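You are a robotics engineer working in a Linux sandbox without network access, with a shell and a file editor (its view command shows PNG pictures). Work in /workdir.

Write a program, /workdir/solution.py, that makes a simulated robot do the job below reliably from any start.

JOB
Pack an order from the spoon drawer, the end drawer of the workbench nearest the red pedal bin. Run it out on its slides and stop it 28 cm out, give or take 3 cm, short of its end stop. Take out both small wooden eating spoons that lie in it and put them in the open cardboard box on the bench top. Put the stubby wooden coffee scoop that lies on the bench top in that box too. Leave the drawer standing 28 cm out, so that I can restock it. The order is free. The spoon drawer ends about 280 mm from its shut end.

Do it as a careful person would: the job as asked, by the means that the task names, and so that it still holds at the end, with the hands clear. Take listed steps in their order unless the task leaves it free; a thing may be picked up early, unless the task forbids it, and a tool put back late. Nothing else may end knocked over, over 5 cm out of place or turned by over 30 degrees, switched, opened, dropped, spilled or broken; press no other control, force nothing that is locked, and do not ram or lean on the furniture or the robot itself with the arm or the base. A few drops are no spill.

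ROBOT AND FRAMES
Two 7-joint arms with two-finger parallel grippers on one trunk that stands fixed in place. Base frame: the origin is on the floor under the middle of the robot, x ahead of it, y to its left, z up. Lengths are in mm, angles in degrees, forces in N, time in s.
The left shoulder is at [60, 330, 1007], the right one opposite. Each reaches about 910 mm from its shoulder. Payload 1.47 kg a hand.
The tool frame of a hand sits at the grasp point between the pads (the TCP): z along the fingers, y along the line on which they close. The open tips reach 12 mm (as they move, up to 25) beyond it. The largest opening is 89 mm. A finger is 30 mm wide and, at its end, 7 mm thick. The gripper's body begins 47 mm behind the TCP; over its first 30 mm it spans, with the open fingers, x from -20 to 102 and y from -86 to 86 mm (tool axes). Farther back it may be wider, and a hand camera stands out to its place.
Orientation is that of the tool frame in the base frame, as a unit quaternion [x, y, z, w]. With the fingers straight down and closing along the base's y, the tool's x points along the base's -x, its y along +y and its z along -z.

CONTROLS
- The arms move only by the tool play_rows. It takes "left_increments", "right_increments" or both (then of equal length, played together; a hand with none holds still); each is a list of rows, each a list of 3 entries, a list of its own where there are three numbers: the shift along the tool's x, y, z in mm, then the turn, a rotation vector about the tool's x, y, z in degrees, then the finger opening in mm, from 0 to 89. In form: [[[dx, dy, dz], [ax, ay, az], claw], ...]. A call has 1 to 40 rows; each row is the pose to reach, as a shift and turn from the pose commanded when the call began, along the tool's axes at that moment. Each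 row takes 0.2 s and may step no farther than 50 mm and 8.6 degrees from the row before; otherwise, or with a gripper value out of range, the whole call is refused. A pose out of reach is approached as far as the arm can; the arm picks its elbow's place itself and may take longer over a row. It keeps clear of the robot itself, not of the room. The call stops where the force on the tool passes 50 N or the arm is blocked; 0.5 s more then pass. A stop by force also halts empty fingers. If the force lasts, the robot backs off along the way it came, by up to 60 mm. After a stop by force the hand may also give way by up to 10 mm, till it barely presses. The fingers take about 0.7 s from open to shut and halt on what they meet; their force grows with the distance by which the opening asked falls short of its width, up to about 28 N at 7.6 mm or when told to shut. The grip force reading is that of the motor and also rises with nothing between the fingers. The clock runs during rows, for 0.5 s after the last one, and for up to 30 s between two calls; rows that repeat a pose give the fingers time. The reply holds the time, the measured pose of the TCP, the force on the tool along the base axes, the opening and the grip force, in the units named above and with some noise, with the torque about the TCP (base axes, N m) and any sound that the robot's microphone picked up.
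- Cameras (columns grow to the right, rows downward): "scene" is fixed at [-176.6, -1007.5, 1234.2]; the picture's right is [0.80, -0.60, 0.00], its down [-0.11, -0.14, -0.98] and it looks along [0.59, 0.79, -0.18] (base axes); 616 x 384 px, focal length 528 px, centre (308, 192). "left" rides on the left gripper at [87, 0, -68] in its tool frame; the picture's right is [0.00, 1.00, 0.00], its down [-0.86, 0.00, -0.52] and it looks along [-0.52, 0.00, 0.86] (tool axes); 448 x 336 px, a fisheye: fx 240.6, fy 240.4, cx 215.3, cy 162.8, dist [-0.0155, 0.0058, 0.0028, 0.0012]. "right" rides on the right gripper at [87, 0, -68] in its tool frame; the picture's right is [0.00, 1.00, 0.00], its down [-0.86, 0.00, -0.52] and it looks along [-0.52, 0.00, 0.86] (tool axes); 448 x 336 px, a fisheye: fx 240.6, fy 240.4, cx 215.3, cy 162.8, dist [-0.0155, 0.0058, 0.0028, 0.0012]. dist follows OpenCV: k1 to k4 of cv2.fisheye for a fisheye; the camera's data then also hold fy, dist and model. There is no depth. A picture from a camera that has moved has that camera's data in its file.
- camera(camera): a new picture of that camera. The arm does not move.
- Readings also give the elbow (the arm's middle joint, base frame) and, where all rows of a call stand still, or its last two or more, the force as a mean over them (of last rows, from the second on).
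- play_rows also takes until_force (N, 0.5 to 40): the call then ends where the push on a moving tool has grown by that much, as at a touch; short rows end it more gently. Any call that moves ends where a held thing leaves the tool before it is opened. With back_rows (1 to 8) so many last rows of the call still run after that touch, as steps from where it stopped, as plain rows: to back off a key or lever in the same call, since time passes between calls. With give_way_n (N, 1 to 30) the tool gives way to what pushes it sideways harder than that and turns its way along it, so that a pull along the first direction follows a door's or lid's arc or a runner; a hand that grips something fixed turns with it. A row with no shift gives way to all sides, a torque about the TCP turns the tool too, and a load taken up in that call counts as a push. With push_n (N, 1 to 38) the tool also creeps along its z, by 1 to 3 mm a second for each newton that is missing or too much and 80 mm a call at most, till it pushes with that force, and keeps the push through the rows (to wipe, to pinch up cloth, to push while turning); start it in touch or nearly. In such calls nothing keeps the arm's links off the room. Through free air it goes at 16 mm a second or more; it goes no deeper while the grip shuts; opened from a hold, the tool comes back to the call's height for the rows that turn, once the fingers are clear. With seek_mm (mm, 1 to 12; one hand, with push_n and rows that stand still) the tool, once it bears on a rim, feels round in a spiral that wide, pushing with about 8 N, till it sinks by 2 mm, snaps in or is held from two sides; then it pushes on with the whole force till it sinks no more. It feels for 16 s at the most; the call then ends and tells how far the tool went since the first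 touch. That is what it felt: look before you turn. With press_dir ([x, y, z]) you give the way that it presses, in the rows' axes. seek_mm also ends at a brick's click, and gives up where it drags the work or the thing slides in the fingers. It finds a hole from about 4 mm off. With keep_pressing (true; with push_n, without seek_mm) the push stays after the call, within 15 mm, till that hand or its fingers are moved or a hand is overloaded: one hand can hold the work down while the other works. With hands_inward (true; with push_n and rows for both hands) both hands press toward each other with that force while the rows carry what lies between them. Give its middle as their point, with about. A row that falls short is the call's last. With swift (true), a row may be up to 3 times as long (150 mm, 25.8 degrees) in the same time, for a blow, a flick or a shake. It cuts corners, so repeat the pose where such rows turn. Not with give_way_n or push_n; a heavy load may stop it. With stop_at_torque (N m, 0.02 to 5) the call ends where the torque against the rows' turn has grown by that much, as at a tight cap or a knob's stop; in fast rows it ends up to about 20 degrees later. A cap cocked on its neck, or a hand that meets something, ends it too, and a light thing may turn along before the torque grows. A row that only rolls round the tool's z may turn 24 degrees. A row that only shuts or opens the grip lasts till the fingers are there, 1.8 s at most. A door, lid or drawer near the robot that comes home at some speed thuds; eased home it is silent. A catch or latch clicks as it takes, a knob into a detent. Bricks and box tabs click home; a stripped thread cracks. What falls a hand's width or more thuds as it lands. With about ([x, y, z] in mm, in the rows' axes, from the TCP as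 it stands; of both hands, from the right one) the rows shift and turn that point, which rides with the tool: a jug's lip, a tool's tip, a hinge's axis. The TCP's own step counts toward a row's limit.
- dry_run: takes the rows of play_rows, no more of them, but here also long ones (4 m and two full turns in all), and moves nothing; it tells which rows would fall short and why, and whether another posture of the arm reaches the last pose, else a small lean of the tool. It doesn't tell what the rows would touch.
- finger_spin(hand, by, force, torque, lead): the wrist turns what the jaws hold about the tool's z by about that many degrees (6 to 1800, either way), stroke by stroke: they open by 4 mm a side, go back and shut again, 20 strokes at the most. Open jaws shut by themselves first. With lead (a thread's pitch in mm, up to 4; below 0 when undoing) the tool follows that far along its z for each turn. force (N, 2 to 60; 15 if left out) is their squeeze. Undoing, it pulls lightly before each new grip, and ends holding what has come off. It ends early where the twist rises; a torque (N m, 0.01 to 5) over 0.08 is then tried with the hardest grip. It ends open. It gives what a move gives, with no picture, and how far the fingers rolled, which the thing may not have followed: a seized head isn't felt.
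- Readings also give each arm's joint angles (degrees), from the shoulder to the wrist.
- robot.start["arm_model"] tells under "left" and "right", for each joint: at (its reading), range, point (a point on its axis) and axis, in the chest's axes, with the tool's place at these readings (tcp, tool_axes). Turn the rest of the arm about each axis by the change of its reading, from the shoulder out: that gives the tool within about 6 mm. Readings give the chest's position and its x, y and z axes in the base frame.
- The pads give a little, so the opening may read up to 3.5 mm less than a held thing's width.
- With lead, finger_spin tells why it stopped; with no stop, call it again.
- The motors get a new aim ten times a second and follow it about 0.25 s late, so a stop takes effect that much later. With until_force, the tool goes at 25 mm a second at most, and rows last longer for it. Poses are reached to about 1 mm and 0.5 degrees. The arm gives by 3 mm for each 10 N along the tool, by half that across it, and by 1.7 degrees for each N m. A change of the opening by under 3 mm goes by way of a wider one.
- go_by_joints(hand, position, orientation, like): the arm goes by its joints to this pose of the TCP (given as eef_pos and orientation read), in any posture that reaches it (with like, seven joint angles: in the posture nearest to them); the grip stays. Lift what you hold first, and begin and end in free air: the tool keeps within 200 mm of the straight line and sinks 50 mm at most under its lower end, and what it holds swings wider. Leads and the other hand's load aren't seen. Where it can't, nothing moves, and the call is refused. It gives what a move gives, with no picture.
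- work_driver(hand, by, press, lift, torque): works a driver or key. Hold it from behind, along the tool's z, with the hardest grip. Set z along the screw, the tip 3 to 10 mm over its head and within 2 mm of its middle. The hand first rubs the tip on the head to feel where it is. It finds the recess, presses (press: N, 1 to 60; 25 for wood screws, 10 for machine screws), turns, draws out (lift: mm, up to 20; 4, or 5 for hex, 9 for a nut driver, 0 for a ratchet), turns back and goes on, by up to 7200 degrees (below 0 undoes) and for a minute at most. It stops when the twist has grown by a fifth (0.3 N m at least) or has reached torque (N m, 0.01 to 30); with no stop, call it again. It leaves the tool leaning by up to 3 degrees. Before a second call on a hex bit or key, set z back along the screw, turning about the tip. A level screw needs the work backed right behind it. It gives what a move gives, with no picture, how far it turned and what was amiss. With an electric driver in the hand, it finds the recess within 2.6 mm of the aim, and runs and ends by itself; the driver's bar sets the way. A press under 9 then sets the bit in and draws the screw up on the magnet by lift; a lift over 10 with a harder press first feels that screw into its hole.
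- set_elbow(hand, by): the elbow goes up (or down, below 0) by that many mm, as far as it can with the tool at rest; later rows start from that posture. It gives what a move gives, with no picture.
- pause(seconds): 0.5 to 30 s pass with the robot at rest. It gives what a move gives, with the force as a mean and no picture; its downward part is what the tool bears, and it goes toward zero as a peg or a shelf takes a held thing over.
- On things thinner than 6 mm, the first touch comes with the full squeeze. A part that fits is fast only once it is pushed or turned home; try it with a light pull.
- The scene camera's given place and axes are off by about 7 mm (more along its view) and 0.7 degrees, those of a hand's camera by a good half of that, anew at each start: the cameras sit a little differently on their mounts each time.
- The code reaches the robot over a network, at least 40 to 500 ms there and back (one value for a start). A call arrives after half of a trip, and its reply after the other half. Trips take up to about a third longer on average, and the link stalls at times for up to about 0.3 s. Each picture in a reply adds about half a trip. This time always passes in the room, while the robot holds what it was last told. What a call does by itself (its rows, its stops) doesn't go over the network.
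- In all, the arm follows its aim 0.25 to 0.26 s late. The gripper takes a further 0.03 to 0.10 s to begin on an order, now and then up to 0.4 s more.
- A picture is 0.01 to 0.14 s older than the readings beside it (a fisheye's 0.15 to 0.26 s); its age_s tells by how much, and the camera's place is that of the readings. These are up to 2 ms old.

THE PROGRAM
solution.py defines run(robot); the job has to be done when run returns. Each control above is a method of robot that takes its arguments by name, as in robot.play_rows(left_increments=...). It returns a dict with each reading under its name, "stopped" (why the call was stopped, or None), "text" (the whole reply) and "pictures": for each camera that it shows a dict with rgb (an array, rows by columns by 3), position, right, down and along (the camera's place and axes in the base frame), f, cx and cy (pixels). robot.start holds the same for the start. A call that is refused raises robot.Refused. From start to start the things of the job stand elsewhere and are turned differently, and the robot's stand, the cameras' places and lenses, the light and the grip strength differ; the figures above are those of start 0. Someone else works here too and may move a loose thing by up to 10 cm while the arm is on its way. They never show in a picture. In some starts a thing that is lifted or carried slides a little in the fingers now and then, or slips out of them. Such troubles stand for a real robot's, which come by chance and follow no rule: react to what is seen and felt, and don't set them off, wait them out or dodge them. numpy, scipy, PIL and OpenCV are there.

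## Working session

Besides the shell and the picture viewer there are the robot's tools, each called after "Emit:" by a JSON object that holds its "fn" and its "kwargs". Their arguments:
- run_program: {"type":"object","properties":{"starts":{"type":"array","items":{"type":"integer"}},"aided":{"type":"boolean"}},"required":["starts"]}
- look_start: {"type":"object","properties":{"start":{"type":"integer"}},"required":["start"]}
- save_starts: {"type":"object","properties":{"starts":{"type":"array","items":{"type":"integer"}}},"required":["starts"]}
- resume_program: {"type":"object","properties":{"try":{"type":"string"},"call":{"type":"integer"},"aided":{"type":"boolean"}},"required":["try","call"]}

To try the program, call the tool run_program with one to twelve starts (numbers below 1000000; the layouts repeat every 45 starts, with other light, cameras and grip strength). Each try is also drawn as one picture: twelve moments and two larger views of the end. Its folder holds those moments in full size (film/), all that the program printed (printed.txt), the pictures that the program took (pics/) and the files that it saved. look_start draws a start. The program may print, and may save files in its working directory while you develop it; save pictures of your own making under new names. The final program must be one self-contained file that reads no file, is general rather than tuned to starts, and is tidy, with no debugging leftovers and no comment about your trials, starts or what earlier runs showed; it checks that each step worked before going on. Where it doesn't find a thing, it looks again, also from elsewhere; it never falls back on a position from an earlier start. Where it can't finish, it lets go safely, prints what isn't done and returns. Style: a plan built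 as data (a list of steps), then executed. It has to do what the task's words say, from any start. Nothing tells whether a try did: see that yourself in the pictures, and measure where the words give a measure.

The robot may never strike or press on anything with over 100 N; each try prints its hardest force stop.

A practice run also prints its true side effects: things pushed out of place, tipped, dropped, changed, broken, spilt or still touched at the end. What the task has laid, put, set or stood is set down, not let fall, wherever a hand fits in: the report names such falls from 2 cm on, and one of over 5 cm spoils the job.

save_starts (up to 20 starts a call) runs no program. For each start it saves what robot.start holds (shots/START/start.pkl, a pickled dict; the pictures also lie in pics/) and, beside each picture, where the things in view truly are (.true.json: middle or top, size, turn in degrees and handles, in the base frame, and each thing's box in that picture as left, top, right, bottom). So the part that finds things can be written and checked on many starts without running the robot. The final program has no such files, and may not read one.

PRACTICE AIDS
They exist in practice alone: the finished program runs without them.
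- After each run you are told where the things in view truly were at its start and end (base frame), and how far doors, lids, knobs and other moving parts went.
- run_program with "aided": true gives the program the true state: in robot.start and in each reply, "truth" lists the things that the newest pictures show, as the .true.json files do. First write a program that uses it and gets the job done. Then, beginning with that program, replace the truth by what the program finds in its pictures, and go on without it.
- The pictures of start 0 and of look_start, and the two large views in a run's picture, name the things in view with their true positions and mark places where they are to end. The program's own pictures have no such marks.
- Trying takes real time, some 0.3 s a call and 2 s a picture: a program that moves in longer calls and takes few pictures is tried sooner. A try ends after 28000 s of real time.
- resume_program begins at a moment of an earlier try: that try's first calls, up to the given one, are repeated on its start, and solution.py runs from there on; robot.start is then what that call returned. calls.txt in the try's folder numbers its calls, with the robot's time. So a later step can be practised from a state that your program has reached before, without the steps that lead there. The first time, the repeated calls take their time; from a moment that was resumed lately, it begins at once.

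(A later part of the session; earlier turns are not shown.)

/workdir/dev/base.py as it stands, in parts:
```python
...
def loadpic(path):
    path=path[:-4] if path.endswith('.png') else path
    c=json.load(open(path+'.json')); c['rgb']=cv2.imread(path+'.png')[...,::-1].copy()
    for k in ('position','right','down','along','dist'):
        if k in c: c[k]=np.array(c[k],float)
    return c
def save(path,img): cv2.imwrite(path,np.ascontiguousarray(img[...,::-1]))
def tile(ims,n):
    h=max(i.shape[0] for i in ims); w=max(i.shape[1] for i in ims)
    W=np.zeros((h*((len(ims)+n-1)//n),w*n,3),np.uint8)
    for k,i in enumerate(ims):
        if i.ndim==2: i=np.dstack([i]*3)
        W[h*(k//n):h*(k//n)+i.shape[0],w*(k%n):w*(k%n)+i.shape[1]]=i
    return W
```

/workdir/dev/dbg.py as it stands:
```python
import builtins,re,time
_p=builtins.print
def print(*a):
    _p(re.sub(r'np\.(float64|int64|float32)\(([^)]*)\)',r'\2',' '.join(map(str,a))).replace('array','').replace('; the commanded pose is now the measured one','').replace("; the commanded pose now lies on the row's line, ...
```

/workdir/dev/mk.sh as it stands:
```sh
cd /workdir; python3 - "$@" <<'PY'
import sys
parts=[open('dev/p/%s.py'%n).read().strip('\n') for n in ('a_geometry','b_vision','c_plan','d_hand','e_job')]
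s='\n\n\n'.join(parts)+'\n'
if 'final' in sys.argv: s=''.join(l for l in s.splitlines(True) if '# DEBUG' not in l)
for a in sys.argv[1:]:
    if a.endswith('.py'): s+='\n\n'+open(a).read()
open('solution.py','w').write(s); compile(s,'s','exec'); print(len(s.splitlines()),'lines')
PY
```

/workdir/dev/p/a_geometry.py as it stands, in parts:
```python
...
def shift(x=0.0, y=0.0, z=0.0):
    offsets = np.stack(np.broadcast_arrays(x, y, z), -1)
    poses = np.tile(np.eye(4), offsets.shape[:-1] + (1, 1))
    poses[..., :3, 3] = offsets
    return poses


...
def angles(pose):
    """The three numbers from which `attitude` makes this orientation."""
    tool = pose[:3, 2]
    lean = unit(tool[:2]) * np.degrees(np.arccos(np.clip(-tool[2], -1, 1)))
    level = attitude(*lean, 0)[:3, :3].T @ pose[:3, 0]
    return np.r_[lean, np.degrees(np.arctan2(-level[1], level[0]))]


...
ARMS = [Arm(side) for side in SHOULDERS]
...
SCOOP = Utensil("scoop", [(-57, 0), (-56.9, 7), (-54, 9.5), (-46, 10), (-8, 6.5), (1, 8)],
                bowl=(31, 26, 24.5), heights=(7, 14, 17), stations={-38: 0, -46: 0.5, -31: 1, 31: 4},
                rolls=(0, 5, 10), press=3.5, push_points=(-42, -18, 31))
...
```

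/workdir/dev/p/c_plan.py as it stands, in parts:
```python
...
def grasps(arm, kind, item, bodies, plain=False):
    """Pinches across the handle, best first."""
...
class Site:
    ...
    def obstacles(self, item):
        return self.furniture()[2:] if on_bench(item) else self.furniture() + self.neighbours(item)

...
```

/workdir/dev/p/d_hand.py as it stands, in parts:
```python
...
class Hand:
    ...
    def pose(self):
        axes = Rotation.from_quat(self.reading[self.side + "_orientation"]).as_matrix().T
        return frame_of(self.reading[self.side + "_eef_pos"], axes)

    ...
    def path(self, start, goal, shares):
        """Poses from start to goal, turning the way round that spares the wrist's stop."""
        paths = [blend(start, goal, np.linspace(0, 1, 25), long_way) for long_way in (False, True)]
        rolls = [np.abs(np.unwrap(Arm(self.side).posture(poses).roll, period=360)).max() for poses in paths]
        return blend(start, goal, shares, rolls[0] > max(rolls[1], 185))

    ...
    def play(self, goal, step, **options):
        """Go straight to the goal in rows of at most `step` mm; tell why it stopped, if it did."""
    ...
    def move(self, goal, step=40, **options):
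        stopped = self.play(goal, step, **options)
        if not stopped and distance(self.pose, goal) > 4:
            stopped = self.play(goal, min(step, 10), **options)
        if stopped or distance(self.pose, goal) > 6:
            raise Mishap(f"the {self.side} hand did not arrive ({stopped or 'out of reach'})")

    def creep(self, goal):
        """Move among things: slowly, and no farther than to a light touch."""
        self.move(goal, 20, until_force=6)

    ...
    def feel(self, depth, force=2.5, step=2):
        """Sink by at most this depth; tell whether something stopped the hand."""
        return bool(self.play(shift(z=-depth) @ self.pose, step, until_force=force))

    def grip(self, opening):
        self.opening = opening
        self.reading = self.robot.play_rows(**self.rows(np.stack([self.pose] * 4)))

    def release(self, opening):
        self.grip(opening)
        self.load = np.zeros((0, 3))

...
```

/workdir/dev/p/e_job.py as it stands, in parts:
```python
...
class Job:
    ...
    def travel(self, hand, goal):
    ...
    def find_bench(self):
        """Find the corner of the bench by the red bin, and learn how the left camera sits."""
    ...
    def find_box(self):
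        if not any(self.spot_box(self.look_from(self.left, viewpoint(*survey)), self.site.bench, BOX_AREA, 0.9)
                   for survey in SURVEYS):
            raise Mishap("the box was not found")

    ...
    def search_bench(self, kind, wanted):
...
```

```bash
cd /workdir; for d in runs/0[23]*_start*; do n=$(grep -c "^ *width" $d/printed.txt); s=$(grep -c "left the tool" $d/printed.txt); z=$(grep -E "^ *laid" $d/printed.txt | awk '$NF<4' | wc -l); m=$(grep -c "fingers missed the s" $d/printed.txt); echo "$d grasps $n missed $m slips $s lost_in_laydown $z"; done; cat dev/jl.py; ls runs/037_start214 runs/037_start214/film; head -c 1500 runs/037_start214/calls.txt
```

```text
runs/020_start10 grasps 0 missed 0 slips 0 lost_in_laydown 0
runs/021_start10 grasps 0 missed 0 slips 0 lost_in_laydown 0
runs/022_start10 grasps 0 missed 0 slips 2 lost_in_laydown 0
runs/023_start10 grasps 0 missed 0 slips 1 lost_in_laydown 0
runs/024_start10 grasps 0 missed 0 slips 1 lost_in_laydown 0
runs/025_start1 grasps 3 missed 0 slips 0 lost_in_laydown 2
runs/025_start2 grasps 8 missed 2 slips 1 lost_in_laydown 1
runs/025_start3 grasps 6 missed 0 slips 4 lost_in_laydown 0
runs/025_start5 grasps 2 missed 0 slips 0 lost_in_laydown 1
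runs/026_start3 grasps 0 missed 0 slips 0 lost_in_laydown 0
runs/027_start46 grasps 8 missed 0 slips 2 lost_in_laydown 1
runs/027_start47 grasps 5 missed 1 slips 0 lost_in_laydown 0
runs/027_start48 grasps 11 missed 4 slips 0 lost_in_laydown 1
runs/027_start50 grasps 6 missed 1 slips 4 lost_in_laydown 1
runs/028_start48 grasps 0 missed 0 slips 0 lost_in_laydown 0
runs/029_start48 grasps 0 missed 0 slips 0 lost_in_laydown 0
runs/030_start47 grasps 0 missed 0 slips 0 lost_in_laydown 0
runs/031_start45 grasps 3 missed 0 slips 0 lost_in_laydown 0
runs/031_start79 grasps 13 missed 2 slips 7 lost_in_laydown 0
runs/031_start80 grasps 11 missed 2 slips 6 lost_in_laydown 2
runs/031_start84 grasps 4 missed 1 slips 0 lost_in_laydown 0
runs/032_start124 grasps 3 missed 0 slips 1 lost_in_laydown 1
runs/032_start125 grasps 6 missed 2 slips 1 lost_in_laydown 1
runs/032_start129 grasps 3 missed 0 slips 0 lost_in_laydown 0
runs/032_start92 grasps 4 missed 0 slips 0 lost_in_laydown 0
runs/033_start124 grasps 0 missed 0 slips 0 lost_in_laydown 0
runs/034_start124 grasps 0 missed 0 slips 0 lost_in_laydown 0
runs/035_start124 grasps 0 missed 0 slips 0 lost_in_laydown 0
runs/036_start113 grasps 6 missed 0 slips 0 lost_in_laydown 0
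runs/036_start133 grasps 4 missed 0 slips 0 lost_in_laydown 0
runs/036_start169 grasps 6 missed 0 slips 4 lost_in_laydown 0
runs/036_start170 grasps 1 missed 0 slips 0 lost_in_laydown 0
runs/037_start116 grasps 5 missed 0 slips 1 lost_in_laydown 1
runs/037_start174 grasps 8 missed 1 slips 5 lost_in_laydown 0
runs/037_start214 grasps 6 missed 1 slips 2 lost_in_laydown 1
runs/037_start215 grasps 14 missed 2 slips 7 lost_in_laydown 1
import json,sys,numpy as np
exec(open('/workdir/dev/p/a_geometry.py').read())
np.set_printoptions(suppress=True,linewidth=200)
def P(r):
    p=shift(*r[3]); p[:3,:3]=Rotation.from_quat(r[4]).as_matrix(); return p
def load(d): return [json.loads(l) for l in open(d+'/joints.txt')]
if __name__=='__main__':
    d=sys.argv[1]; a,b=map(int,sys.argv[2:4])
    times={int(l.split()[0]):l.split()[1] for l in open(d+'/calls.txt')}
    for q in load(d):
        if a<=q[0]<=b: print(q[0],times.get(q[0]),q[1][:2],q[2][0],np.round(q[3]),np.round(angles(P(q))),np.round(q[5]),q[7],q[8],q[9],(q[-1] or '')[8:70])
runs/037_start214:
calls.txt
film
film.png
pics
printed.txt
solution.py

runs/037_start214/film:
00_0s.png
01_39s.png
02_79s.png
03_121s.png
04_180s.png
05_232s.png
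06_329s.png
07_412s.png
08_576s.png
09_794s.png
10_882s.png
11_989s.png
1 2.8 s go_by_joints
2 5.7 s go_by_joints
3 5.7 s dry_run
4 10.3 s play_rows
5 10.3 s camera
6 10.7 s dry_run
7 14.9 s play_rows
8 14.9 s camera
9 15.0 s dry_run
10 19.2 s play_rows
11 19.2 s camera
12 19.3 s dry_run
13 23.4 s play_rows
14 23.5 s camera
15 25.2 s dry_run
16 29.4 s play_rows
17 29.4 s camera
18 29.9 s dry_run
19 32.9 s play_rows
20 33.0 s dry_run
21 35.9 s play_rows
22 35.9 s camera
23 36.0 s dry_run
24 37.2 s play_rows
25 39.1 s play_rows
26 41.7 s play_rows
27 43.4 s play_rows
28 51.6 s play_rows
29 54.0 s play_rows
30 56.5 s play_rows
31 60.2 s play_rows
32 60.3 s dry_run
33 63.3 s play_rows
34 63.3 s camera
35 68.5 s dry_run
36 72.1 s play_rows
37 72.1 s camera
38 79.0 s go_by_joints
39 79.1 s dry_run
40 79.2 s dry_run
41 84.9 s play_rows
42 87.8 s play_rows
43 89.6 s play_rows
44 94.6 s play_rows
45 96.6 s play_rows
46 98.4 s play_rows
47 100.3 s play_rows
48 102.7 s go_by_joints
49 102.8 s dry_run
50 107.3 s play_rows
51 107.4 s camera
52 108.0 s dry_run
53 111.5 s play_rows
54 111.6 s camera
55 112.3 s dry_run
56 114.3 s play_rows
57 114.3 s camera
58 118.2 s dry_run
59 118.3 s dry_run
60 121.3 s play_rows
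61 124.4 s play_rows
62 126.9 s play_rows
63 128.7 s play_rows
64 130.5 s play_rows
65 132.0 s play_rows
66 134.5 s play_rows
67 138.1 s play_rows
68 138.7 s dry_run
69 141.7 s play_rows
70 141.7 s camera
71 142.4 s dry_run
72 144.3 s play_rows
73 144.4 s camera
74 150.9 s play_rows
75 153.2 s go_by_joints
76 153.3 s dry_run
77 153.4 s dry_run
78 159.
```

View /workdir/runs/037_start174/film.png

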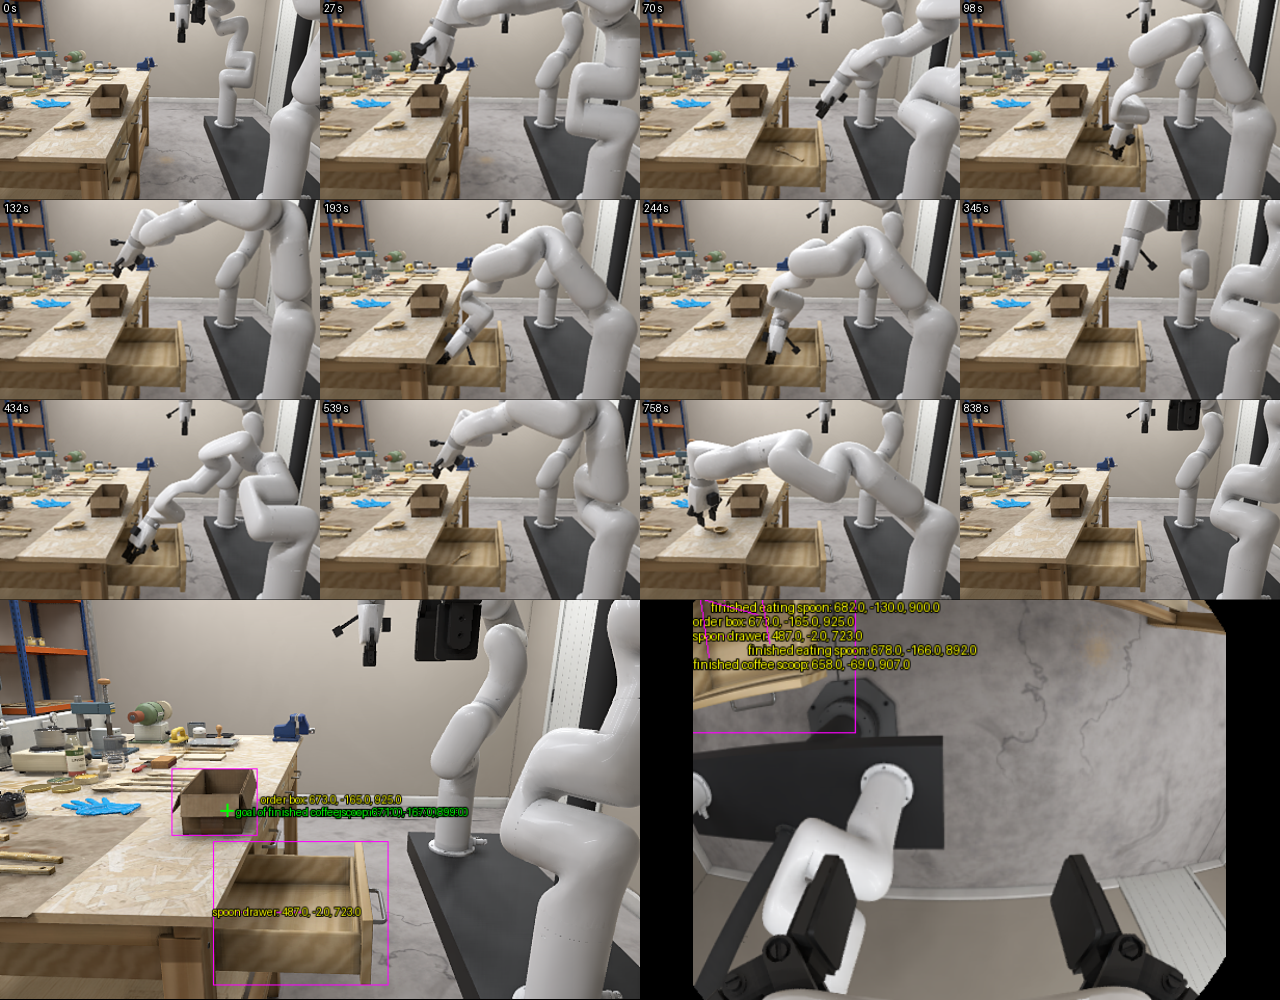

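```bash
cd /workdir; cat > dev/t_slip.py <<'E'
import re,sys,glob,collections
rows=[]
for d in sorted(sum([glob.glob(p) for p in sys.argv[1:]],[])):
    L=open(d+'/printed.txt').read().splitlines(); cur=None; out=[]
    for l in L:
        m=re.search(r"(spoon|scoop) \[.*\('(\w+)\^?', 'carry', \S+, \(?\[([^\]]*)\]\)?, \(([-\d.]+), (True|False)",l)
        if m: cur=dict(kind=m[1],st=float(m[4]),box=m[5]=='True',ang=m[3],res='-'); out.append(cur); continue
        if cur is None: continue
        if l.strip().startswith('width'): cur['w']=float(l.split()[1]); cur['res']='held'
        if 'fingers missed the s' in l: cur['res']='missed'
        if 'left the tool' in l: cur['res']='LOST'; cur['why']=l[-70:]
        if l.strip().startswith('laid'):
            w=float(l.split()[-1]); cur['w2']=w; cur['res']='LOSTlay' if w<4 else 'ok'
    slipstart=any('LOST' in c['res'] for c in out)
    for c in out:
        if c['res']!='-': print(d[5:],'S' if slipstart else ' ',c['kind'],c['st'],'box' if c['box'] else 'tray',c['res'],c.get('w'),c.get('w2'))
E
python3 dev/t_slip.py "runs/02[57]_*" "runs/03[1267]_*" > /tmp/s.txt; grep " S " /tmp/s.txt | grep -v missed | awk '{k=$3" "$4; n[k]++; if($6~/LOST/)l[k]++} END{for(k in n)print k,n[k],l[k]+0}' | sort; grep -v " S " /tmp/s.txt | awk '{k=$2" "$3; n[k]++; if($5~/missed/)l[k]++} END{for(k in n)print "clean",k,n[k],l[k]+0}' | sort; grep " ok " /tmp/s.txt | awk '{d=$(NF)-$(NF-1); if(d>0.25||d<-0.25)print}'; echo; grep missed /tmp/s.txt
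```

```text
scoop -22.0 3 2
scoop -31.0 3 2
scoop -36.0 4 1
scoop -38.0 9 3
scoop -46.0 5 4
spoon -20.0 3 1
spoon -25.0 4 3
spoon -45.0 27 15
spoon -57.0 25 14
spoon -68.0 7 5
spoon 56.5 9 4
clean scoop -22.0 2 1
clean scoop -31.0 3 0
clean scoop -38.0 2 0
clean scoop -46.0 1 0
clean scoop 31.0 1 0
clean spoon -45.0 3 0
clean spoon -57.0 15 1
clean spoon 56.5 3 0
025_start2 S spoon -68.0 box ok 17.4 15.6
025_start2 S scoop -22.0 box ok 18.8 18.2
025_start3 S spoon -45.0 tray ok 15.5 14.6
027_start46 S spoon -45.0 tray ok 16.8 16.2
027_start46 S spoon -25.0 tray ok 14.4 13.8
027_start47   scoop -22.0 box ok 18.8 17.6
027_start48 S spoon -45.0 tray ok 16.0 15.6
027_start48 S scoop -36.0 box ok 18.5 18.1
027_start50 S spoon -57.0 box ok 17.1 16.3
031_start45   spoon -57.0 box ok 16.8 16.4
031_start79 S spoon -45.0 box ok 15.9 15.3
031_start80 S spoon -57.0 tray ok 16.0 14.8
032_start124 S scoop -38.0 box ok 19.5 19.2
032_start125 S scoop -38.0 box ok 18.9 18.4
032_start129   spoon -57.0 box ok 16.5 14.6
032_start92   spoon 56.5 tray ok 40.2 39.7
032_start92   scoop 31.0 box ok 48.0 47.1
036_start133   spoon 56.5 tray ok 40.0 39.7
036_start169 S spoon 56.5 tray ok 40.5 39.8
036_start169 S spoon -57.0 box ok 16.2 13.9
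037_start116 S spoon 56.5 tray ok 40.0 39.6
037_start116 S spoon -57.0 box ok 16.9 16.3
037_start116 S scoop -46.0 box ok 18.7 18.1
037_start215 S spoon -45.0 tray ok 15.8 14.8

025_start2 S spoon 6.0 box missed 19.6 None
025_start2 S spoon 6.0 tray missed 19.6 None
027_start47   scoop -22.0 box missed 0.1 None
027_start48 S scoop -22.0 box missed 0.3 None
027_start48 S scoop -36.0 box missed 0.0 None
027_start48 S scoop -22.0 box missed 0.0 None
027_start48 S scoop -22.0 box missed 0.3 None
027_start50 S scoop -22.0 box missed 0.1 None
031_start79 S spoon -7.0 tray missed 17.6 None
031_start79 S spoon -7.0 tray missed 17.1 None
031_start80 S spoon -7.0 box missed 17.8 None
031_start80 S spoon -7.0 box missed 17.7 None
031_start84   spoon -57.0 box missed 0.0 None
032_start125 S spoon -70.0 box missed 0.0 None
032_start125 S scoop -46.0 box missed 0.0 None
037_start174 S spoon -70.0 box missed 0.0 None
037_start214 S scoop -38.0 box missed 0.1 None
037_start215 S spoon -25.0 box missed 0.0 None
037_start215 S spoon -57.0 box missed 0.0 None
```

```bash
cd /workdir; cat dev/show.py; ls runs/037_start214/pics | head -8; ls runs/037_start214/pics | wc -l; ls runs/037_start214 runs/036_start169; cat runs/037_start214/pics/$(ls runs/037_start214/pics | grep json | sed -n 8p) | head -c 900; cat runs/037_start214/printed.txt | head -40
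```

```text
import sys; sys.path.insert(0,'/workdir/dev')
from base import *
import glob
fs=[f for f in sorted(glob.glob(sys.argv[1]+'/pics/*.png')) if '/000_' not in f]
if len(sys.argv)>2: fs=eval('fs['+sys.argv[2]+']')
print([f.split('/')[-1] for f in fs])
ims=[]
for f in fs:
    im=loadpic(f)['rgb']
    if im.shape[1]>448: im=cv2.resize(im,(448,279),interpolation=cv2.INTER_AREA)
    cv2.putText(im,f.split('/')[-1][:-4],(4,14),0,0.5,(255,0,0),1); ims.append(im)
save('/workdir/pics/t.png',tile(ims,4))
000_left.json
000_left.png
000_right.json
000_right.png
000_scene.json
000_scene.png
006_left.json
006_left.png
132
runs/036_start169:
calls.txt
film
film.png
joints.txt
pics
printed.txt
solution.py

runs/037_start214:
calls.txt
film
film.png
pics
printed.txt
solution.py
{"position": [586.0, 103.3, 1353.0], "right": [-0.0231, -0.9966, 0.0791], "down": [-0.9923, 0.0133, -0.123], "along": [0.1216, -0.0814, -0.9893], "f": 240.6, "cx": 215.3, "cy": 162.8, "fy": 240.4, "dist": [-0.0155, 0.0058, 0.0028, 0.0012], "model": "fisheye", "age_s": 0.19} slid 279.0 None [2.1, -2.7, 2.2] [ 45. 0. -90.]
The drawer stands 277 mm out.
 rim 17.6 [0.1, 0.1, 0.8] 26.8
 slid None 2.1817013674546635 [1.8, 0.0, 4.1]
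 box at [5.4 1.8] 7
 spoon [([ 69., 59., -182.]), ([ 79., -70., -182.])] ('left^', 'nudge', 10, ([ 52., -8., -128.]), False)
 slid 300.9 None [2.3, 0.0, -0.6] [ 45. 0. -90.]
 forecast 100 [-149. -54. 186. 86. 91. 7. -177.]
 spoon [([ 57., -70., -182.]), ([ 47., 59., -182.])] ('left', 'nudge', 1, ([ 26., -33., -121.]), False)
 touch -0.8 0 [0.0, -0.1, 1.3]
 nudged None 69
 forecast 39 [-127. -72. 130. 101. -18. -29. -51.]
 forecast 45 [-126. -74. 128. 101. -21. -30. -46.]
 forecast 43 [-126. -73. 129. 101. -20. -30. -47.]
 forecast 25 [-132. -68. 140. 102. -6. -28. -70.]
 swing [ -60. -35. 61. 105. -145. -40. 54.]
 spoon [([ 54., 71., -182.]), ([ 64., -46., -182.])] ('left^', 'nudge', -13, ([ 53., -1., -121.]), False)
 close []
pack both spoons, attempt 1: the spoon is not where it was seen
 forecast 43 [-124. -73. 129. 100. -18. -27. -48.]
 forecast 51 [-123. -75. 126. 99. -23. -27. -40.]
 forecast 52 [-123. -75. 125. 99. -24. -27. -39.]
 forecast 24 [-128. -69. 139. 101. -4. -26. -68.]
 swing [ -63. -37. 64. 102. -144. -42. 57.]
 spoon [([ 54., 70., -182.]), ([ 64., -47., -182.])] ('left^', 'nudge', -11, ([ 53., -1., -121.]), False)
 close []
 touch -0.3 0 [0.6, -0.7, 0.3]
 nudged stopped in row 6 (left hand): TOUCH 18
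 forecast 67 [-118. -103. 84. 67. -98. -40. 263.]
 forecast 12 [-109. -81. 126. 97. 49. 0. 91.]
 forecast 100 [ -6. 59. 37. 95. -119. 56. 181.]
 forecast 49 [-113. -74. 126. 101. 0. -3. 131.]
 swing [ -75. -52. 68. 93. -151. -56. -101.]
 spoon [([ 36., 70., -182.]), ([ 59., -50., -182.])] ('left^', 'nudge', -19, ([49., 20., 77.]), False)
 close [(0.9, 1.5)]
 touch 0.1 0 [0.0, 0.9, 0.2]
 nudged stopped in row 13 (left hand): TOUCH 56
 forecast 75 [-142. -54. 159. 83. -187. -14. -275.]
 spoon [([ -11., 68., -182.]), ([ 54., -56., -182.])] ('left', 'nudge', -14, ([ 36., 3., -131.]), False)
 close [(0.98, 2.0)]
```

```bash
cd /workdir; cat > dev/t_held.py <<'E'
import sys,glob; sys.path.insert(0,'/workdir/dev')
from base import *
ims=[]
for d in sys.argv[1:]:
    for f in sorted(glob.glob(d+'/pics/*.png')):
        if '/000_' in f: continue
        p=loadpic(f); im=p['rgb']
        # fingers nearly shut: dark patches beside the middle line
        a=im[255:285,185:200].mean(); b=im[255:285,232:247].mean()
        if a<60 and b<60 and p['position'][2]>1000 and p['position'][2]<1180 and p['position'][0]>500:
            c=cv2.resize(im[110:336,100:330],None,fx=1.4,fy=1.4); cv2.putText(c,d[-3:]+' '+f.split('/')[-1][:-4],(4,14),0,0.5,(255,0,0),1); ims.append(c)
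print(len(ims)); save('/workdir/pics/t.png',tile(ims[:20],5))
E
python3 dev/t_held.py runs/037_start* runs/036_start1[136]*
```

```text
13
```

View /workdir/pics/t.png

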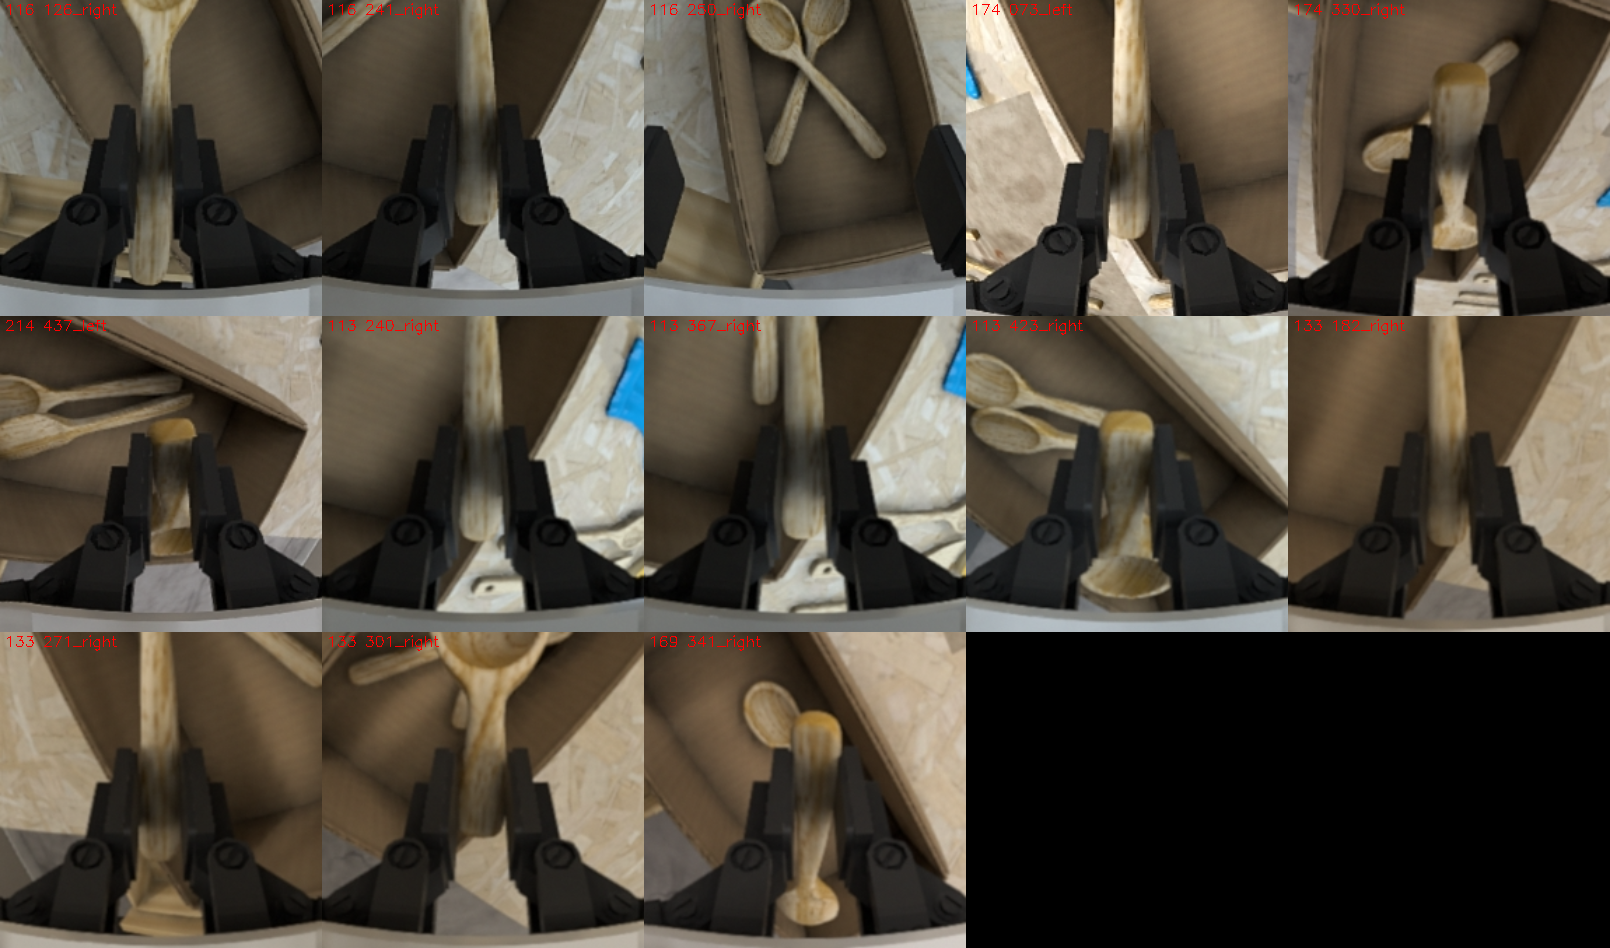

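```bash
cd /workdir; cat shots/*/pics/000_left.true.json 2>/dev/null | head -c 1200; ls shots | head -3; ls shots/1 shots/1/pics; ls dev
```

```text
{"time_s": 0.0, "things": [{"name": "spoon drawer", "centre": [816.0, 48.0, 723.0], "handles": [[615.0, 48.0, 735.0]], "moves": "slides", "axis": [-1.0, 0.0, 0.0], "now": 0.0, "shut_open": [0.0, 330.0], "box": [94, 166, 226, 196]}, {"name": "order box", "centre": [811.0, 3.0, 925.0], "size": [308.0, 167.0, 90.0], "yaw": -89.0, "tilt": 0, "foot_top_z": [880.0, 970.0], "box": [115, 234, 198, 290]}, {"name": "finished coffee scoop", "centre": [819.0, 283.0, 890.0], "size": [114.0, 49.0, 20.0], "yaw": 141.0, "tilt": 0, "foot_top_z": [880.0, 900.0], "box": [226, 245, 257, 265]}]}{"time_s": 0.0, "things": [{"name": "spoon drawer", "centre": [816.0, 48.0, 723.0], "handles": [[615.0, 48.0, 735.0]], "moves": "slides", "axis": [-1.0, 0.0, 0.0], "now": 0.0, "shut_open": [0.0, 330.0], "box": [133, 173, 268, 201]}, {"name": "order box", "centre": [757.0, -147.0, 925.0], "size": [308.0, 167.0, 90.0], "yaw": 177.0, "tilt": 0, "foot_top_z": [880.0, 970.0], "box": [89, 205, 165, 292]}, {"name": "finished coffee scoop", "centre": [784.0, 174.0, 890.0], "size": [114.0, 49.0, 20.0], "yaw": 30.0, "tilt": 0, "foot_top_z": [880.0, 900.0], "box": [231, 237, 256, 265]}]}{"time_s": 0.0, "things": [{"name": 0
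1
10
shots/1:
pics
start.pkl

shots/1/pics:
000_left.json
000_left.png
000_left.true.json
000_right.json
000_right.png
000_right.true.json
000_scene.json
000_scene.png
000_scene.true.json
base.py
cal.pkl
cam.py
data.py
dbg.py
e1.py
e10.py
e11.py
e12.py
e13.py
e14.py
e15.py
e2.py
e3.py
e4.py
e5.py
e6.py
e7.py
e8.py
e9.py
ed.py
fk.py
hand.py
jl.py
log.py
match.py
mk.sh
mv.py
mv2.py
p
p_032
p_nudge
show.py
t.py
t_b.py
t_cal.py
t_f.py
t_h.py
t_held.py
t_ik.py
t_m.py
t_p.py
t_q.py
t_r.py
t_s.py
t_slip.py
t_touch.py
t_u.py
t_v.py
t_w.py
t_x.py
t_y.py
truth.pkl
```

```bash
cd /workdir; cat > dev/e16.py <<'E'
def run(robot):
    job = Job(robot)
    job.find_bench(); job.find_box()
    hand, site = job.left, job.site
    for k in range(10):
        items = job.search_bench(SCOOP, 1)
        if not items:
            print("lost it"); return
        item = items[0]
        station = (31, -38)[k % 2]
        gs = [g for g in grasps(ARMS[0], SCOOP, item, site.obstacles(item)) if g.station == station]
        if not gs:
            print("no grasp", station); continue
        g = gs[0]
        hand.opening = g.opening
        try:
            job.travel(hand, shift(z=80) @ g.pose)
            hand.creep(shift(z=3) @ g.pose); hand.feel(10); hand.move(shift(z=1.2) @ hand.pose)
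            low = hand.pose
            hand.grip(0); hand.load = np.zeros((3, 3))
            out = []
            t0 = hand.reading["t"]
            if hand.width < 10:
                print("missed"); raise Mishap
            def note():
                r = robot.camera(camera="left")
                for th in r["truth"]:
                    if "coffee" in th["name"]:
                        out.append((round(r["t"] - t0), np.round(np.array(th["centre"]) - hand.pose[:3, 3]).astype(int).tolist(), th["tilt"], hand.width))
            note()
            home = np.array([700, 170, low[2, 3]])
            for leg in range(8):
                goal = low.copy(); goal[:3, 3] = home + [0, 50 * (-1) ** leg, 70]
                if leg == 0: goal[:3, 3] = low[:3, 3] + [0, 0, 70]
                stop = hand.play(goal, 10)
                note()
                if stop or hand.width < 4:
                    out.append("LOST"); break
            else:
                goal[:3, 3] = home + [0, 0, 60]; hand.play(goal, 20); hand.feel(62, 3, 5)
            print(k, station, np.round(angles(g.pose)), out)
        except Mishap as m:
            print(k, "mishap", m)
        hand.release(g.opening)
        hand.play(shift(z=100) @ hand.pose, 30)
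E
sh dev/mk.sh dev/dbg.py dev/e16.py
```

```text
1655 lines
```

Emit:
{"fn": "run_program", "kwargs": {"starts": [174,169], "aided": true}}

```text
start 174: the program crashed; ended at 52 s after 27 calls; force stops 0; side effects: scoop is still touched; picture: runs/038_start174/film.png
truly, at the start (base frame, mm): spoon drawer middle [766.0, -2.0, 723.0], slid to 0.0 (shut 0.0, open 330.0); order box middle [674.0, -165.0, 925.0], turned 95.0 degrees; finished coffee scoop middle [764.0, 97.0, 890.0], turned -162.0 degrees
truly, at the end (base frame, mm): spoon drawer middle [766.0, -2.0, 723.0], slid to 0.0 (shut 0.0, open 330.0); order box middle [674.0, -165.0, 925.0], turned 95.0 degrees; finished coffee scoop middle [765.0, 97.0, 890.0], turned -161.0 degrees; long cooking spoon middle [1069.0, 109.0, 888.0], turned -7.0 degrees; long flared spatula middle [1073.0, 182.0, 886.0], turned 1.0 degrees; used nitrile glove middle [997.0, -212.0, 883.0]
truly, parts that move: spoon drawer slides from 0 (shut) to 330 (open) mm: 0 at the start, 0 to 0 on the way, 0 at the end
Traceback (most recent call last):
  File "solution.py", line 1640, in run
    note()
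    ~~~~^^
  File "solution.py", line 1639, in note
    out.append((round(r["t"] - t0), np.round(np.array(th["centre"]) - hand.pose[:3, 3]).astype(int).tolist(), th["tilt"], hand.width))
                      ~^^^^^
KeyError: 't'

start 169: the program crashed; ended at 46 s after 27 calls; force stops 0; side effects: scoop is still touched; picture: runs/038_start169/film.png
truly, at the start (base frame, mm): spoon drawer middle [866.0, 48.0, 723.0], slid to 0.0 (shut 0.0, open 330.0); order box middle [842.0, -113.0, 925.0], turned -83.0 degrees; finished coffee scoop middle [846.0, 276.0, 890.0], turned -72.0 degrees
truly, at the end (base frame, mm): spoon drawer middle [866.0, 48.0, 723.0], slid to 0.0 (shut 0.0, open 330.0); order box middle [842.0, -113.0, 925.0], turned -83.0 degrees; finished coffee scoop middle [844.0, 275.0, 890.0], turned -76.0 degrees; long flared spatula middle [1173.0, 231.0, 886.0], turned 1.0 degrees; long cooking spoon middle [1169.0, 159.0, 888.0], turned -7.0 degrees
truly, parts that move: spoon drawer slides from 0 (shut) to 330 (open) mm: 0 at the start, 0 to 0 on the way, 0 at the end
Traceback (most recent call last):
  File "solution.py", line 1640, in run
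    note()
    ~~~~^^
  File "solution.py", line 1639, in note
    out.append((round(r["t"] - t0), np.round(np.array(th["centre"]) - hand.pose[:3, 3]).astype(int).tolist(), th["tilt"], hand.width))
                      ~^^^^^
KeyError: 't'
```

```bash
cd /workdir; sed -i 's/round(r\["t"\] - t0), //; /t0 = hand.reading/d' dev/e16.py; sh dev/mk.sh dev/dbg.py dev/e16.py
```

```text
1654 lines
```

Emit:
{"fn": "run_program", "kwargs": {"starts": [174,169], "aided": true}}

```text
start 174: the program ran to its end; ended at 514 s after 256 calls; force stops 0; side effects: none; picture: runs/039_start174/film.png
truly, at the start (base frame, mm): spoon drawer middle [766.0, -2.0, 723.0], slid to 0.0 (shut 0.0, open 330.0); order box middle [674.0, -165.0, 925.0], turned 95.0 degrees; finished coffee scoop middle [764.0, 97.0, 890.0], turned -162.0 degrees
truly, at the end (base frame, mm): spoon drawer middle [766.0, -2.0, 723.0], slid to 0.0 (shut 0.0, open 330.0); order box middle [674.0, -165.0, 925.0], turned 95.0 degrees; finished coffee scoop middle [668.0, 194.0, 889.0], turned 161.0 degrees; long cooking spoon middle [1069.0, 109.0, 888.0], turned -7.0 degrees
truly, parts that move: spoon drawer slides from 0 (shut) to 330 (open) mm: 0 at the start, 0 to 0 on the way, 0 at the end
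0 31 [ 14. 5. -161.] [([25, 9, -16], 1, 47.7), ([25, 9, -16], 1, 47.7), ([25, 8, -16], 1, 47.7), ([22, -36, -83], 0, 0.2), 'LOST']
1 -38 [ 13. 7. -151.] [([-38, -23, -18], 0, 19.5), ([-38, -24, -18], 0, 19.5), ([-38, -24, -18], 0, 19.5), ([-38, -24, -19], 0, 19.5), ([4, 40, -89], 0, 0.2), 'LOST']
2 31 [ 0. -0. 16.] [([29, 8, -13], 1, 47.6), ([29, 8, -13], 1, 47.6), ([29, 8, -13], 1, 47.6), ([29, 7, -14], 1, 47.6), ([29, 7, -13], 1, 47.6), ([30, 8, -13], 1, 47.6), ([30, 7, -13], 1, 47.6), ([30, 8, -13], 1, 47.6), ([29, 7, -14], 1, 47.6)]
3 -38 [14. 4. 16.] [([-41, -12, -18], 0, 18.9), ([-42, -12, -18], 0, 18.9), ([-42, -12, -18], 0, 18.9), ([-42, -12, -18], 0, 18.9), ([-42, -12, -19], 0, 18.9), ([-41, -12, -18], 0, 18.9), ([-41, -12, -18], 0, 18.9), ([-41, -12, -18], 0, 18.9), ([-41, -13, -18], 0, 18.9)]
4 31 [ 0. -0. 15.] [([30, 8, -14], 0, 47.2), ([30, 8, -13], 0, 47.2), ([30, 8, -13], 1, 47.2), ([30, 8, -14], 1, 47.2), ([30, 9, -14], 0, 47.2), ([21, 16, -82], 0, 0.1), 'LOST']
5 -38 [15. -0. -2.] [([-42, 1, -19], 0, 19.2), ([-42, 2, -19], 0, 19.2), ([-42, 1, -19], 0, 19.2), ([-42, 1, -18], 0, 19.2), ([-43, 0, -18], 0, 19.2), ([-43, 1, -18], 0, 19.2), ([-42, 1, -18], 0, 19.2), ([-42, 0, -18], 1, 19.2), ([-42, 1, -19], 0, 19.2)]
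6 31 [-0. -0. -2.] [([30, -2, -13], 0, 47.6), ([30, -2, -13], 1, 47.6), ([29, -2, -14], 0, 47.6), ([30, -2, -13], 1, 47.6), ([29, -1, -14], 0, 47.6), ([29, -2, -14], 0, 47.6), ([30, -2, -14], 0, 47.6), ([29, -2, -13], 0, 47.6), ([40, 18, -80], 0, 0.2), 'LOST']
7 -38 [15. 3. 11.] [([-42, -9, -19], 3, 18.9), ([-39, -10, -82], 0, 0.0), 'LOST']
8 31 [ 0. -0. 12.] [([32, 6, -14], 0, 47.4), ([31, 6, -13], 1, 47.4), ([31, 7, -14], 1, 47.4), ([31, 6, -13], 0, 47.4), ([31, 6, -13], 1, 47.4), ([30, 6, -14], 0, 47.4), ([31, 6, -14], 0, 47.4), ([31, 6, -13], 1, 47.4), ([31, 6, -14], 1, 47.4)]
9 -38 [15. 3. 13.] [([-40, -10, -20], 3, 19.0), ([-38, -9, -19], 4, 19.0), ([-33, 73, -89], 171, 0.0), 'LOST']

start 169: the program ran to its end; ended at 476 s after 247 calls; force stops 0; side effects: none; picture: runs/039_start169/film.png
truly, at the start (base frame, mm): spoon drawer middle [866.0, 48.0, 723.0], slid to 0.0 (shut 0.0, open 330.0); order box middle [842.0, -113.0, 925.0], turned -83.0 degrees; finished coffee scoop middle [846.0, 276.0, 890.0], turned -72.0 degrees
truly, at the end (base frame, mm): spoon drawer middle [866.0, 48.0, 723.0], slid to 0.0 (shut 0.0, open 330.0); order box middle [842.0, -113.0, 925.0], turned -83.0 degrees; finished coffee scoop middle [731.0, 147.0, 890.0], turned -40.0 degrees
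truly, parts that move: spoon drawer slides from 0 (shut) to 330 (open) mm: 0 at the start, 0 to 0 on the way, 0 at the end
0 31 [ 22. -50. -70.] [([-3, 20, -17], 1, 48.1), ([0, 18, -70], 0, 0.0), 'LOST']
1 -38 [ 19. -44. -72.] [([19, -45, -20], 0, 19.3), ([19, -45, -19], 0, 19.3), ([20, -45, -20], 0, 19.3), ([19, -44, -19], 0, 19.3), ([20, -45, -20], 0, 19.3), ([18, -42, -22], 4, 18.7), ([16, -38, -23], 9, 18.3), ([16, -38, -23], 9, 18.3), ([16, -37, -23], 9, 18.3)]
 dry left left hand would fall short: row 3 (row 3: the arm is stretched; short by 19.0 mm and 7.0 degrees; no clear posture reaches the last pose from here; it does with the tool turned by [-7.0, -13.0, 0.0] degrees about the base axes)
2 mishap the left hand did not arrive (out of reach)
3 -38 [ -0. -0. -67.] [([16, -35, -16], 0, 18.9), ([16, -35, -16], 0, 18.4), ([16, -35, -16], 0, 18.4), ([16, -36, -16], 0, 18.4), ([16, -35, -15], 0, 18.4), ([16, -35, -15], 0, 18.4), ([16, -35, -15], 0, 18.4), ([16, -35, -15], 0, 18.4), ([16, -35, -15], 0, 18.4)]
4 31 [ 6. -14. -66.] [([-15, 33, -16], 1, 47.4), ([-15, 34, -15], 1, 47.4), ([4, 11, -83], 0, 0.3), 'LOST']
missed
5 mishap 
6 31 [ 23. -19. -39.] [([-20, 16, -18], 0, 48.0), ([-20, 16, -18], 1, 48.0), ([-20, 16, -17], 1, 48.0), ([-20, 16, -17], 1, 48.0), ([-20, 15, -19], 3, 48.0), ([-20, 16, -19], 3, 48.0), ([-19, 16, -20], 3, 48.0), ([-19, 15, -19], 3, 48.0), ([-20, 16, -20], 3, 48.0)]
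7 -38 [ -0. -0. -37.] [([31, -23, -15], 0, 18.6), ([31, -22, -15], 0, 18.6), ([30, -22, -16], 0, 18.6), ([31, -22, -15], 0, 18.6), ([31, -22, -15], 0, 18.6), ([31, -22, -15], 0, 18.6), ([32, -23, -17], 4, 18.4), ([32, -22, -17], 4, 18.4), ([32, -23, -17], 4, 18.4)]
8 31 [ 12. -9. -38.] [([-25, 21, -16], 1, 47.6), ([-25, 21, -16], 1, 47.6), ([-25, 22, -16], 1, 47.6), ([-25, 22, -17], 3, 47.6), ([-25, 22, -17], 3, 47.6), ([-25, 22, -16], 3, 47.6), ([-26, 22, -17], 3, 47.6), ([-24, 22, -17], 3, 47.6), ([-25, 22, -16], 3, 47.6)]
9 -38 [ -0. -0. -40.] [([29, -23, -15], 0, 18.7), ([29, -23, -15], 0, 18.7), ([29, -23, -15], 0, 18.7), ([29, -23, -15], 0, 18.7), ([30, -23, -15], 0, 18.7), ([30, -24, -15], 0, 18.7), ([30, -24, -16], 2, 18.6), ([31, -24, -16], 2, 18.6), ([30, -23, -15], 2, 18.6)]
```

```bash
cd /workdir; grep -h "box moved" runs/*/printed.txt | sort | uniq -c; grep -H "entry" runs/03[1267]*/printed.txt | cut -c1-110 | head -70; python3 - <<'E'
import sys; sys.path.insert(0,'/workdir/dev')
from base import *
ims=[cv2.resize(loadpic('/workdir/shots/%d/pics/000_scene.png'%s)['rgb'],(400,250),interpolation=cv2.INTER_AREA) for s in (0,1,2,3,10,15,19,20,21,23,26,34,35,39,43,44)]
save('/workdir/pics/t.png',tile(ims,4))
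E
```

```text
      1  box moved 1.0
      1  box moved 2.9
      1  box moved 6.0
runs/031_start45/printed.txt: entry [(0.93, ([8.9, 0.5]), 9)] 0.49
runs/031_start45/printed.txt: entry [(0.92, ([2.2, 0.5]), 3)] 0.51
runs/031_start45/printed.txt: entry [(0.87, ([2. , 1.3]), 2)] 0.64
runs/031_start79/printed.txt: entry [(0.71, ([13.8, 0.5]), 14)] 0.53
runs/031_start79/printed.txt: entry [(0.85, ([6.6, 1.7]), 7)] 0.57
runs/031_start80/printed.txt: entry [(0.63, ([-7.8, 6.6]), 12)] 0.52
runs/031_start80/printed.txt: entry [(0.61, ([-3.7, 8.1]), 11)] 0.55
runs/031_start80/printed.txt: entry [(0.93, ([-4.3, -0.8]), 5)] 0.72
runs/031_start84/printed.txt: entry [(0.92, ([0.1, 1.1]), 1)] 0.52
runs/031_start84/printed.txt: entry [(0.87, ([2.3, 1. ]), 3)] 0.67
runs/031_start84/printed.txt: entry [(0.73, ([-3. , 24.2]), 26)] 0.67
runs/032_start124/printed.txt: entry [(0.79, ([2. , 1.9]), 3)] 0.57
runs/032_start124/printed.txt: entry [(0.72, ([1.6, 7. ]), 7)] 0.67
runs/032_start125/printed.txt: entry [(0.67, ([-4. , -0.4]), 6)] 0.51
runs/032_start125/printed.txt: entry [(0.88, ([ 1. , -0.8]), 2)] 0.72
runs/032_start129/printed.txt: entry [(0.86, ([-2.2, -0.1]), 4)] 0.52
runs/032_start129/printed.txt: entry [(0.73, ([-1.6, -0.8]), 2)] 0.7
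runs/032_start129/printed.txt: entry [(0.74, ([-2.2, 11.4]), 12)] 0.68
runs/032_start92/printed.txt: entry [(0.96, ([1.4, 3.2]), 4)] 0.52
runs/032_start92/printed.txt: entry [(0.79, ([-5.7, 3. ]), 6)] 0.71
runs/032_start92/printed.txt: entry [(0.74, ([-1.4, 4.7]), 5)] 0.55
runs/036_start113/printed.txt: entry [(0.96, ([4.9, 1.1]), 6)] 0.54
runs/036_start113/printed.txt: entry [(0.95, ([5.3, 0.3]), 6)] 0.54
runs/036_start113/printed.txt: entry [(0.86, ([6.2, 3.5]), 8)] 0.65
runs/036_start133/printed.txt: entry [(0.86, ([ 5.8, -1. ]), 7)] 0.53
runs/036_start133/printed.txt: entry [(0.84, ([-1.9, 1.1]), 2)] 0.51
runs/036_start133/printed.txt: entry [(0.82, ([-0.1, -0.5]), 2)] 0.64
runs/036_start169/printed.txt: entry [(0.87, ([-1.2, 5.8]), 7)] 0.57
runs/036_start170/printed.txt: entry [(0.9, ([0.9, 0.9]), 1)] 0.73
runs/037_start116/printed.txt: entry [(0.69, ([ 1.8, 10.9]), 12)] 0.62
runs/037_start116/printed.txt: entry [(0.75, ([-4.3, -2.9]), 6)] 0.55
runs/037_start116/printed.txt: entry [(0.62, ([-1.6, 10.7]), 11)] 0.71
runs/037_start174/printed.txt: entry [(0.86, ([2.6, 1.9]), 4)] 0.52
runs/037_start174/printed.txt: entry [(0.8, ([ 1.5, -1. ]), 3)] 0.62
runs/037_start214/printed.txt: entry [(0.82, ([-3.7, 0.5]), 4)] 0.51
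runs/037_start214/printed.txt: entry [(0.46, ([3.3, 6.2]), 10)] 0.55
runs/037_start214/printed.txt: entry [(0.79, ([-2., 13.]), 15)] 0.64
runs/037_start215/printed.txt: entry [(0.66, ([-2.7, 8.6]), 10)] 0.53
runs/037_start215/printed.txt: entry [(0.53, ([-5.5, 7.2]), 11)] 0.53
runs/037_start215/printed.txt: entry [(0.77, ([-5.4, 17.7]), 19)] 0.65
```

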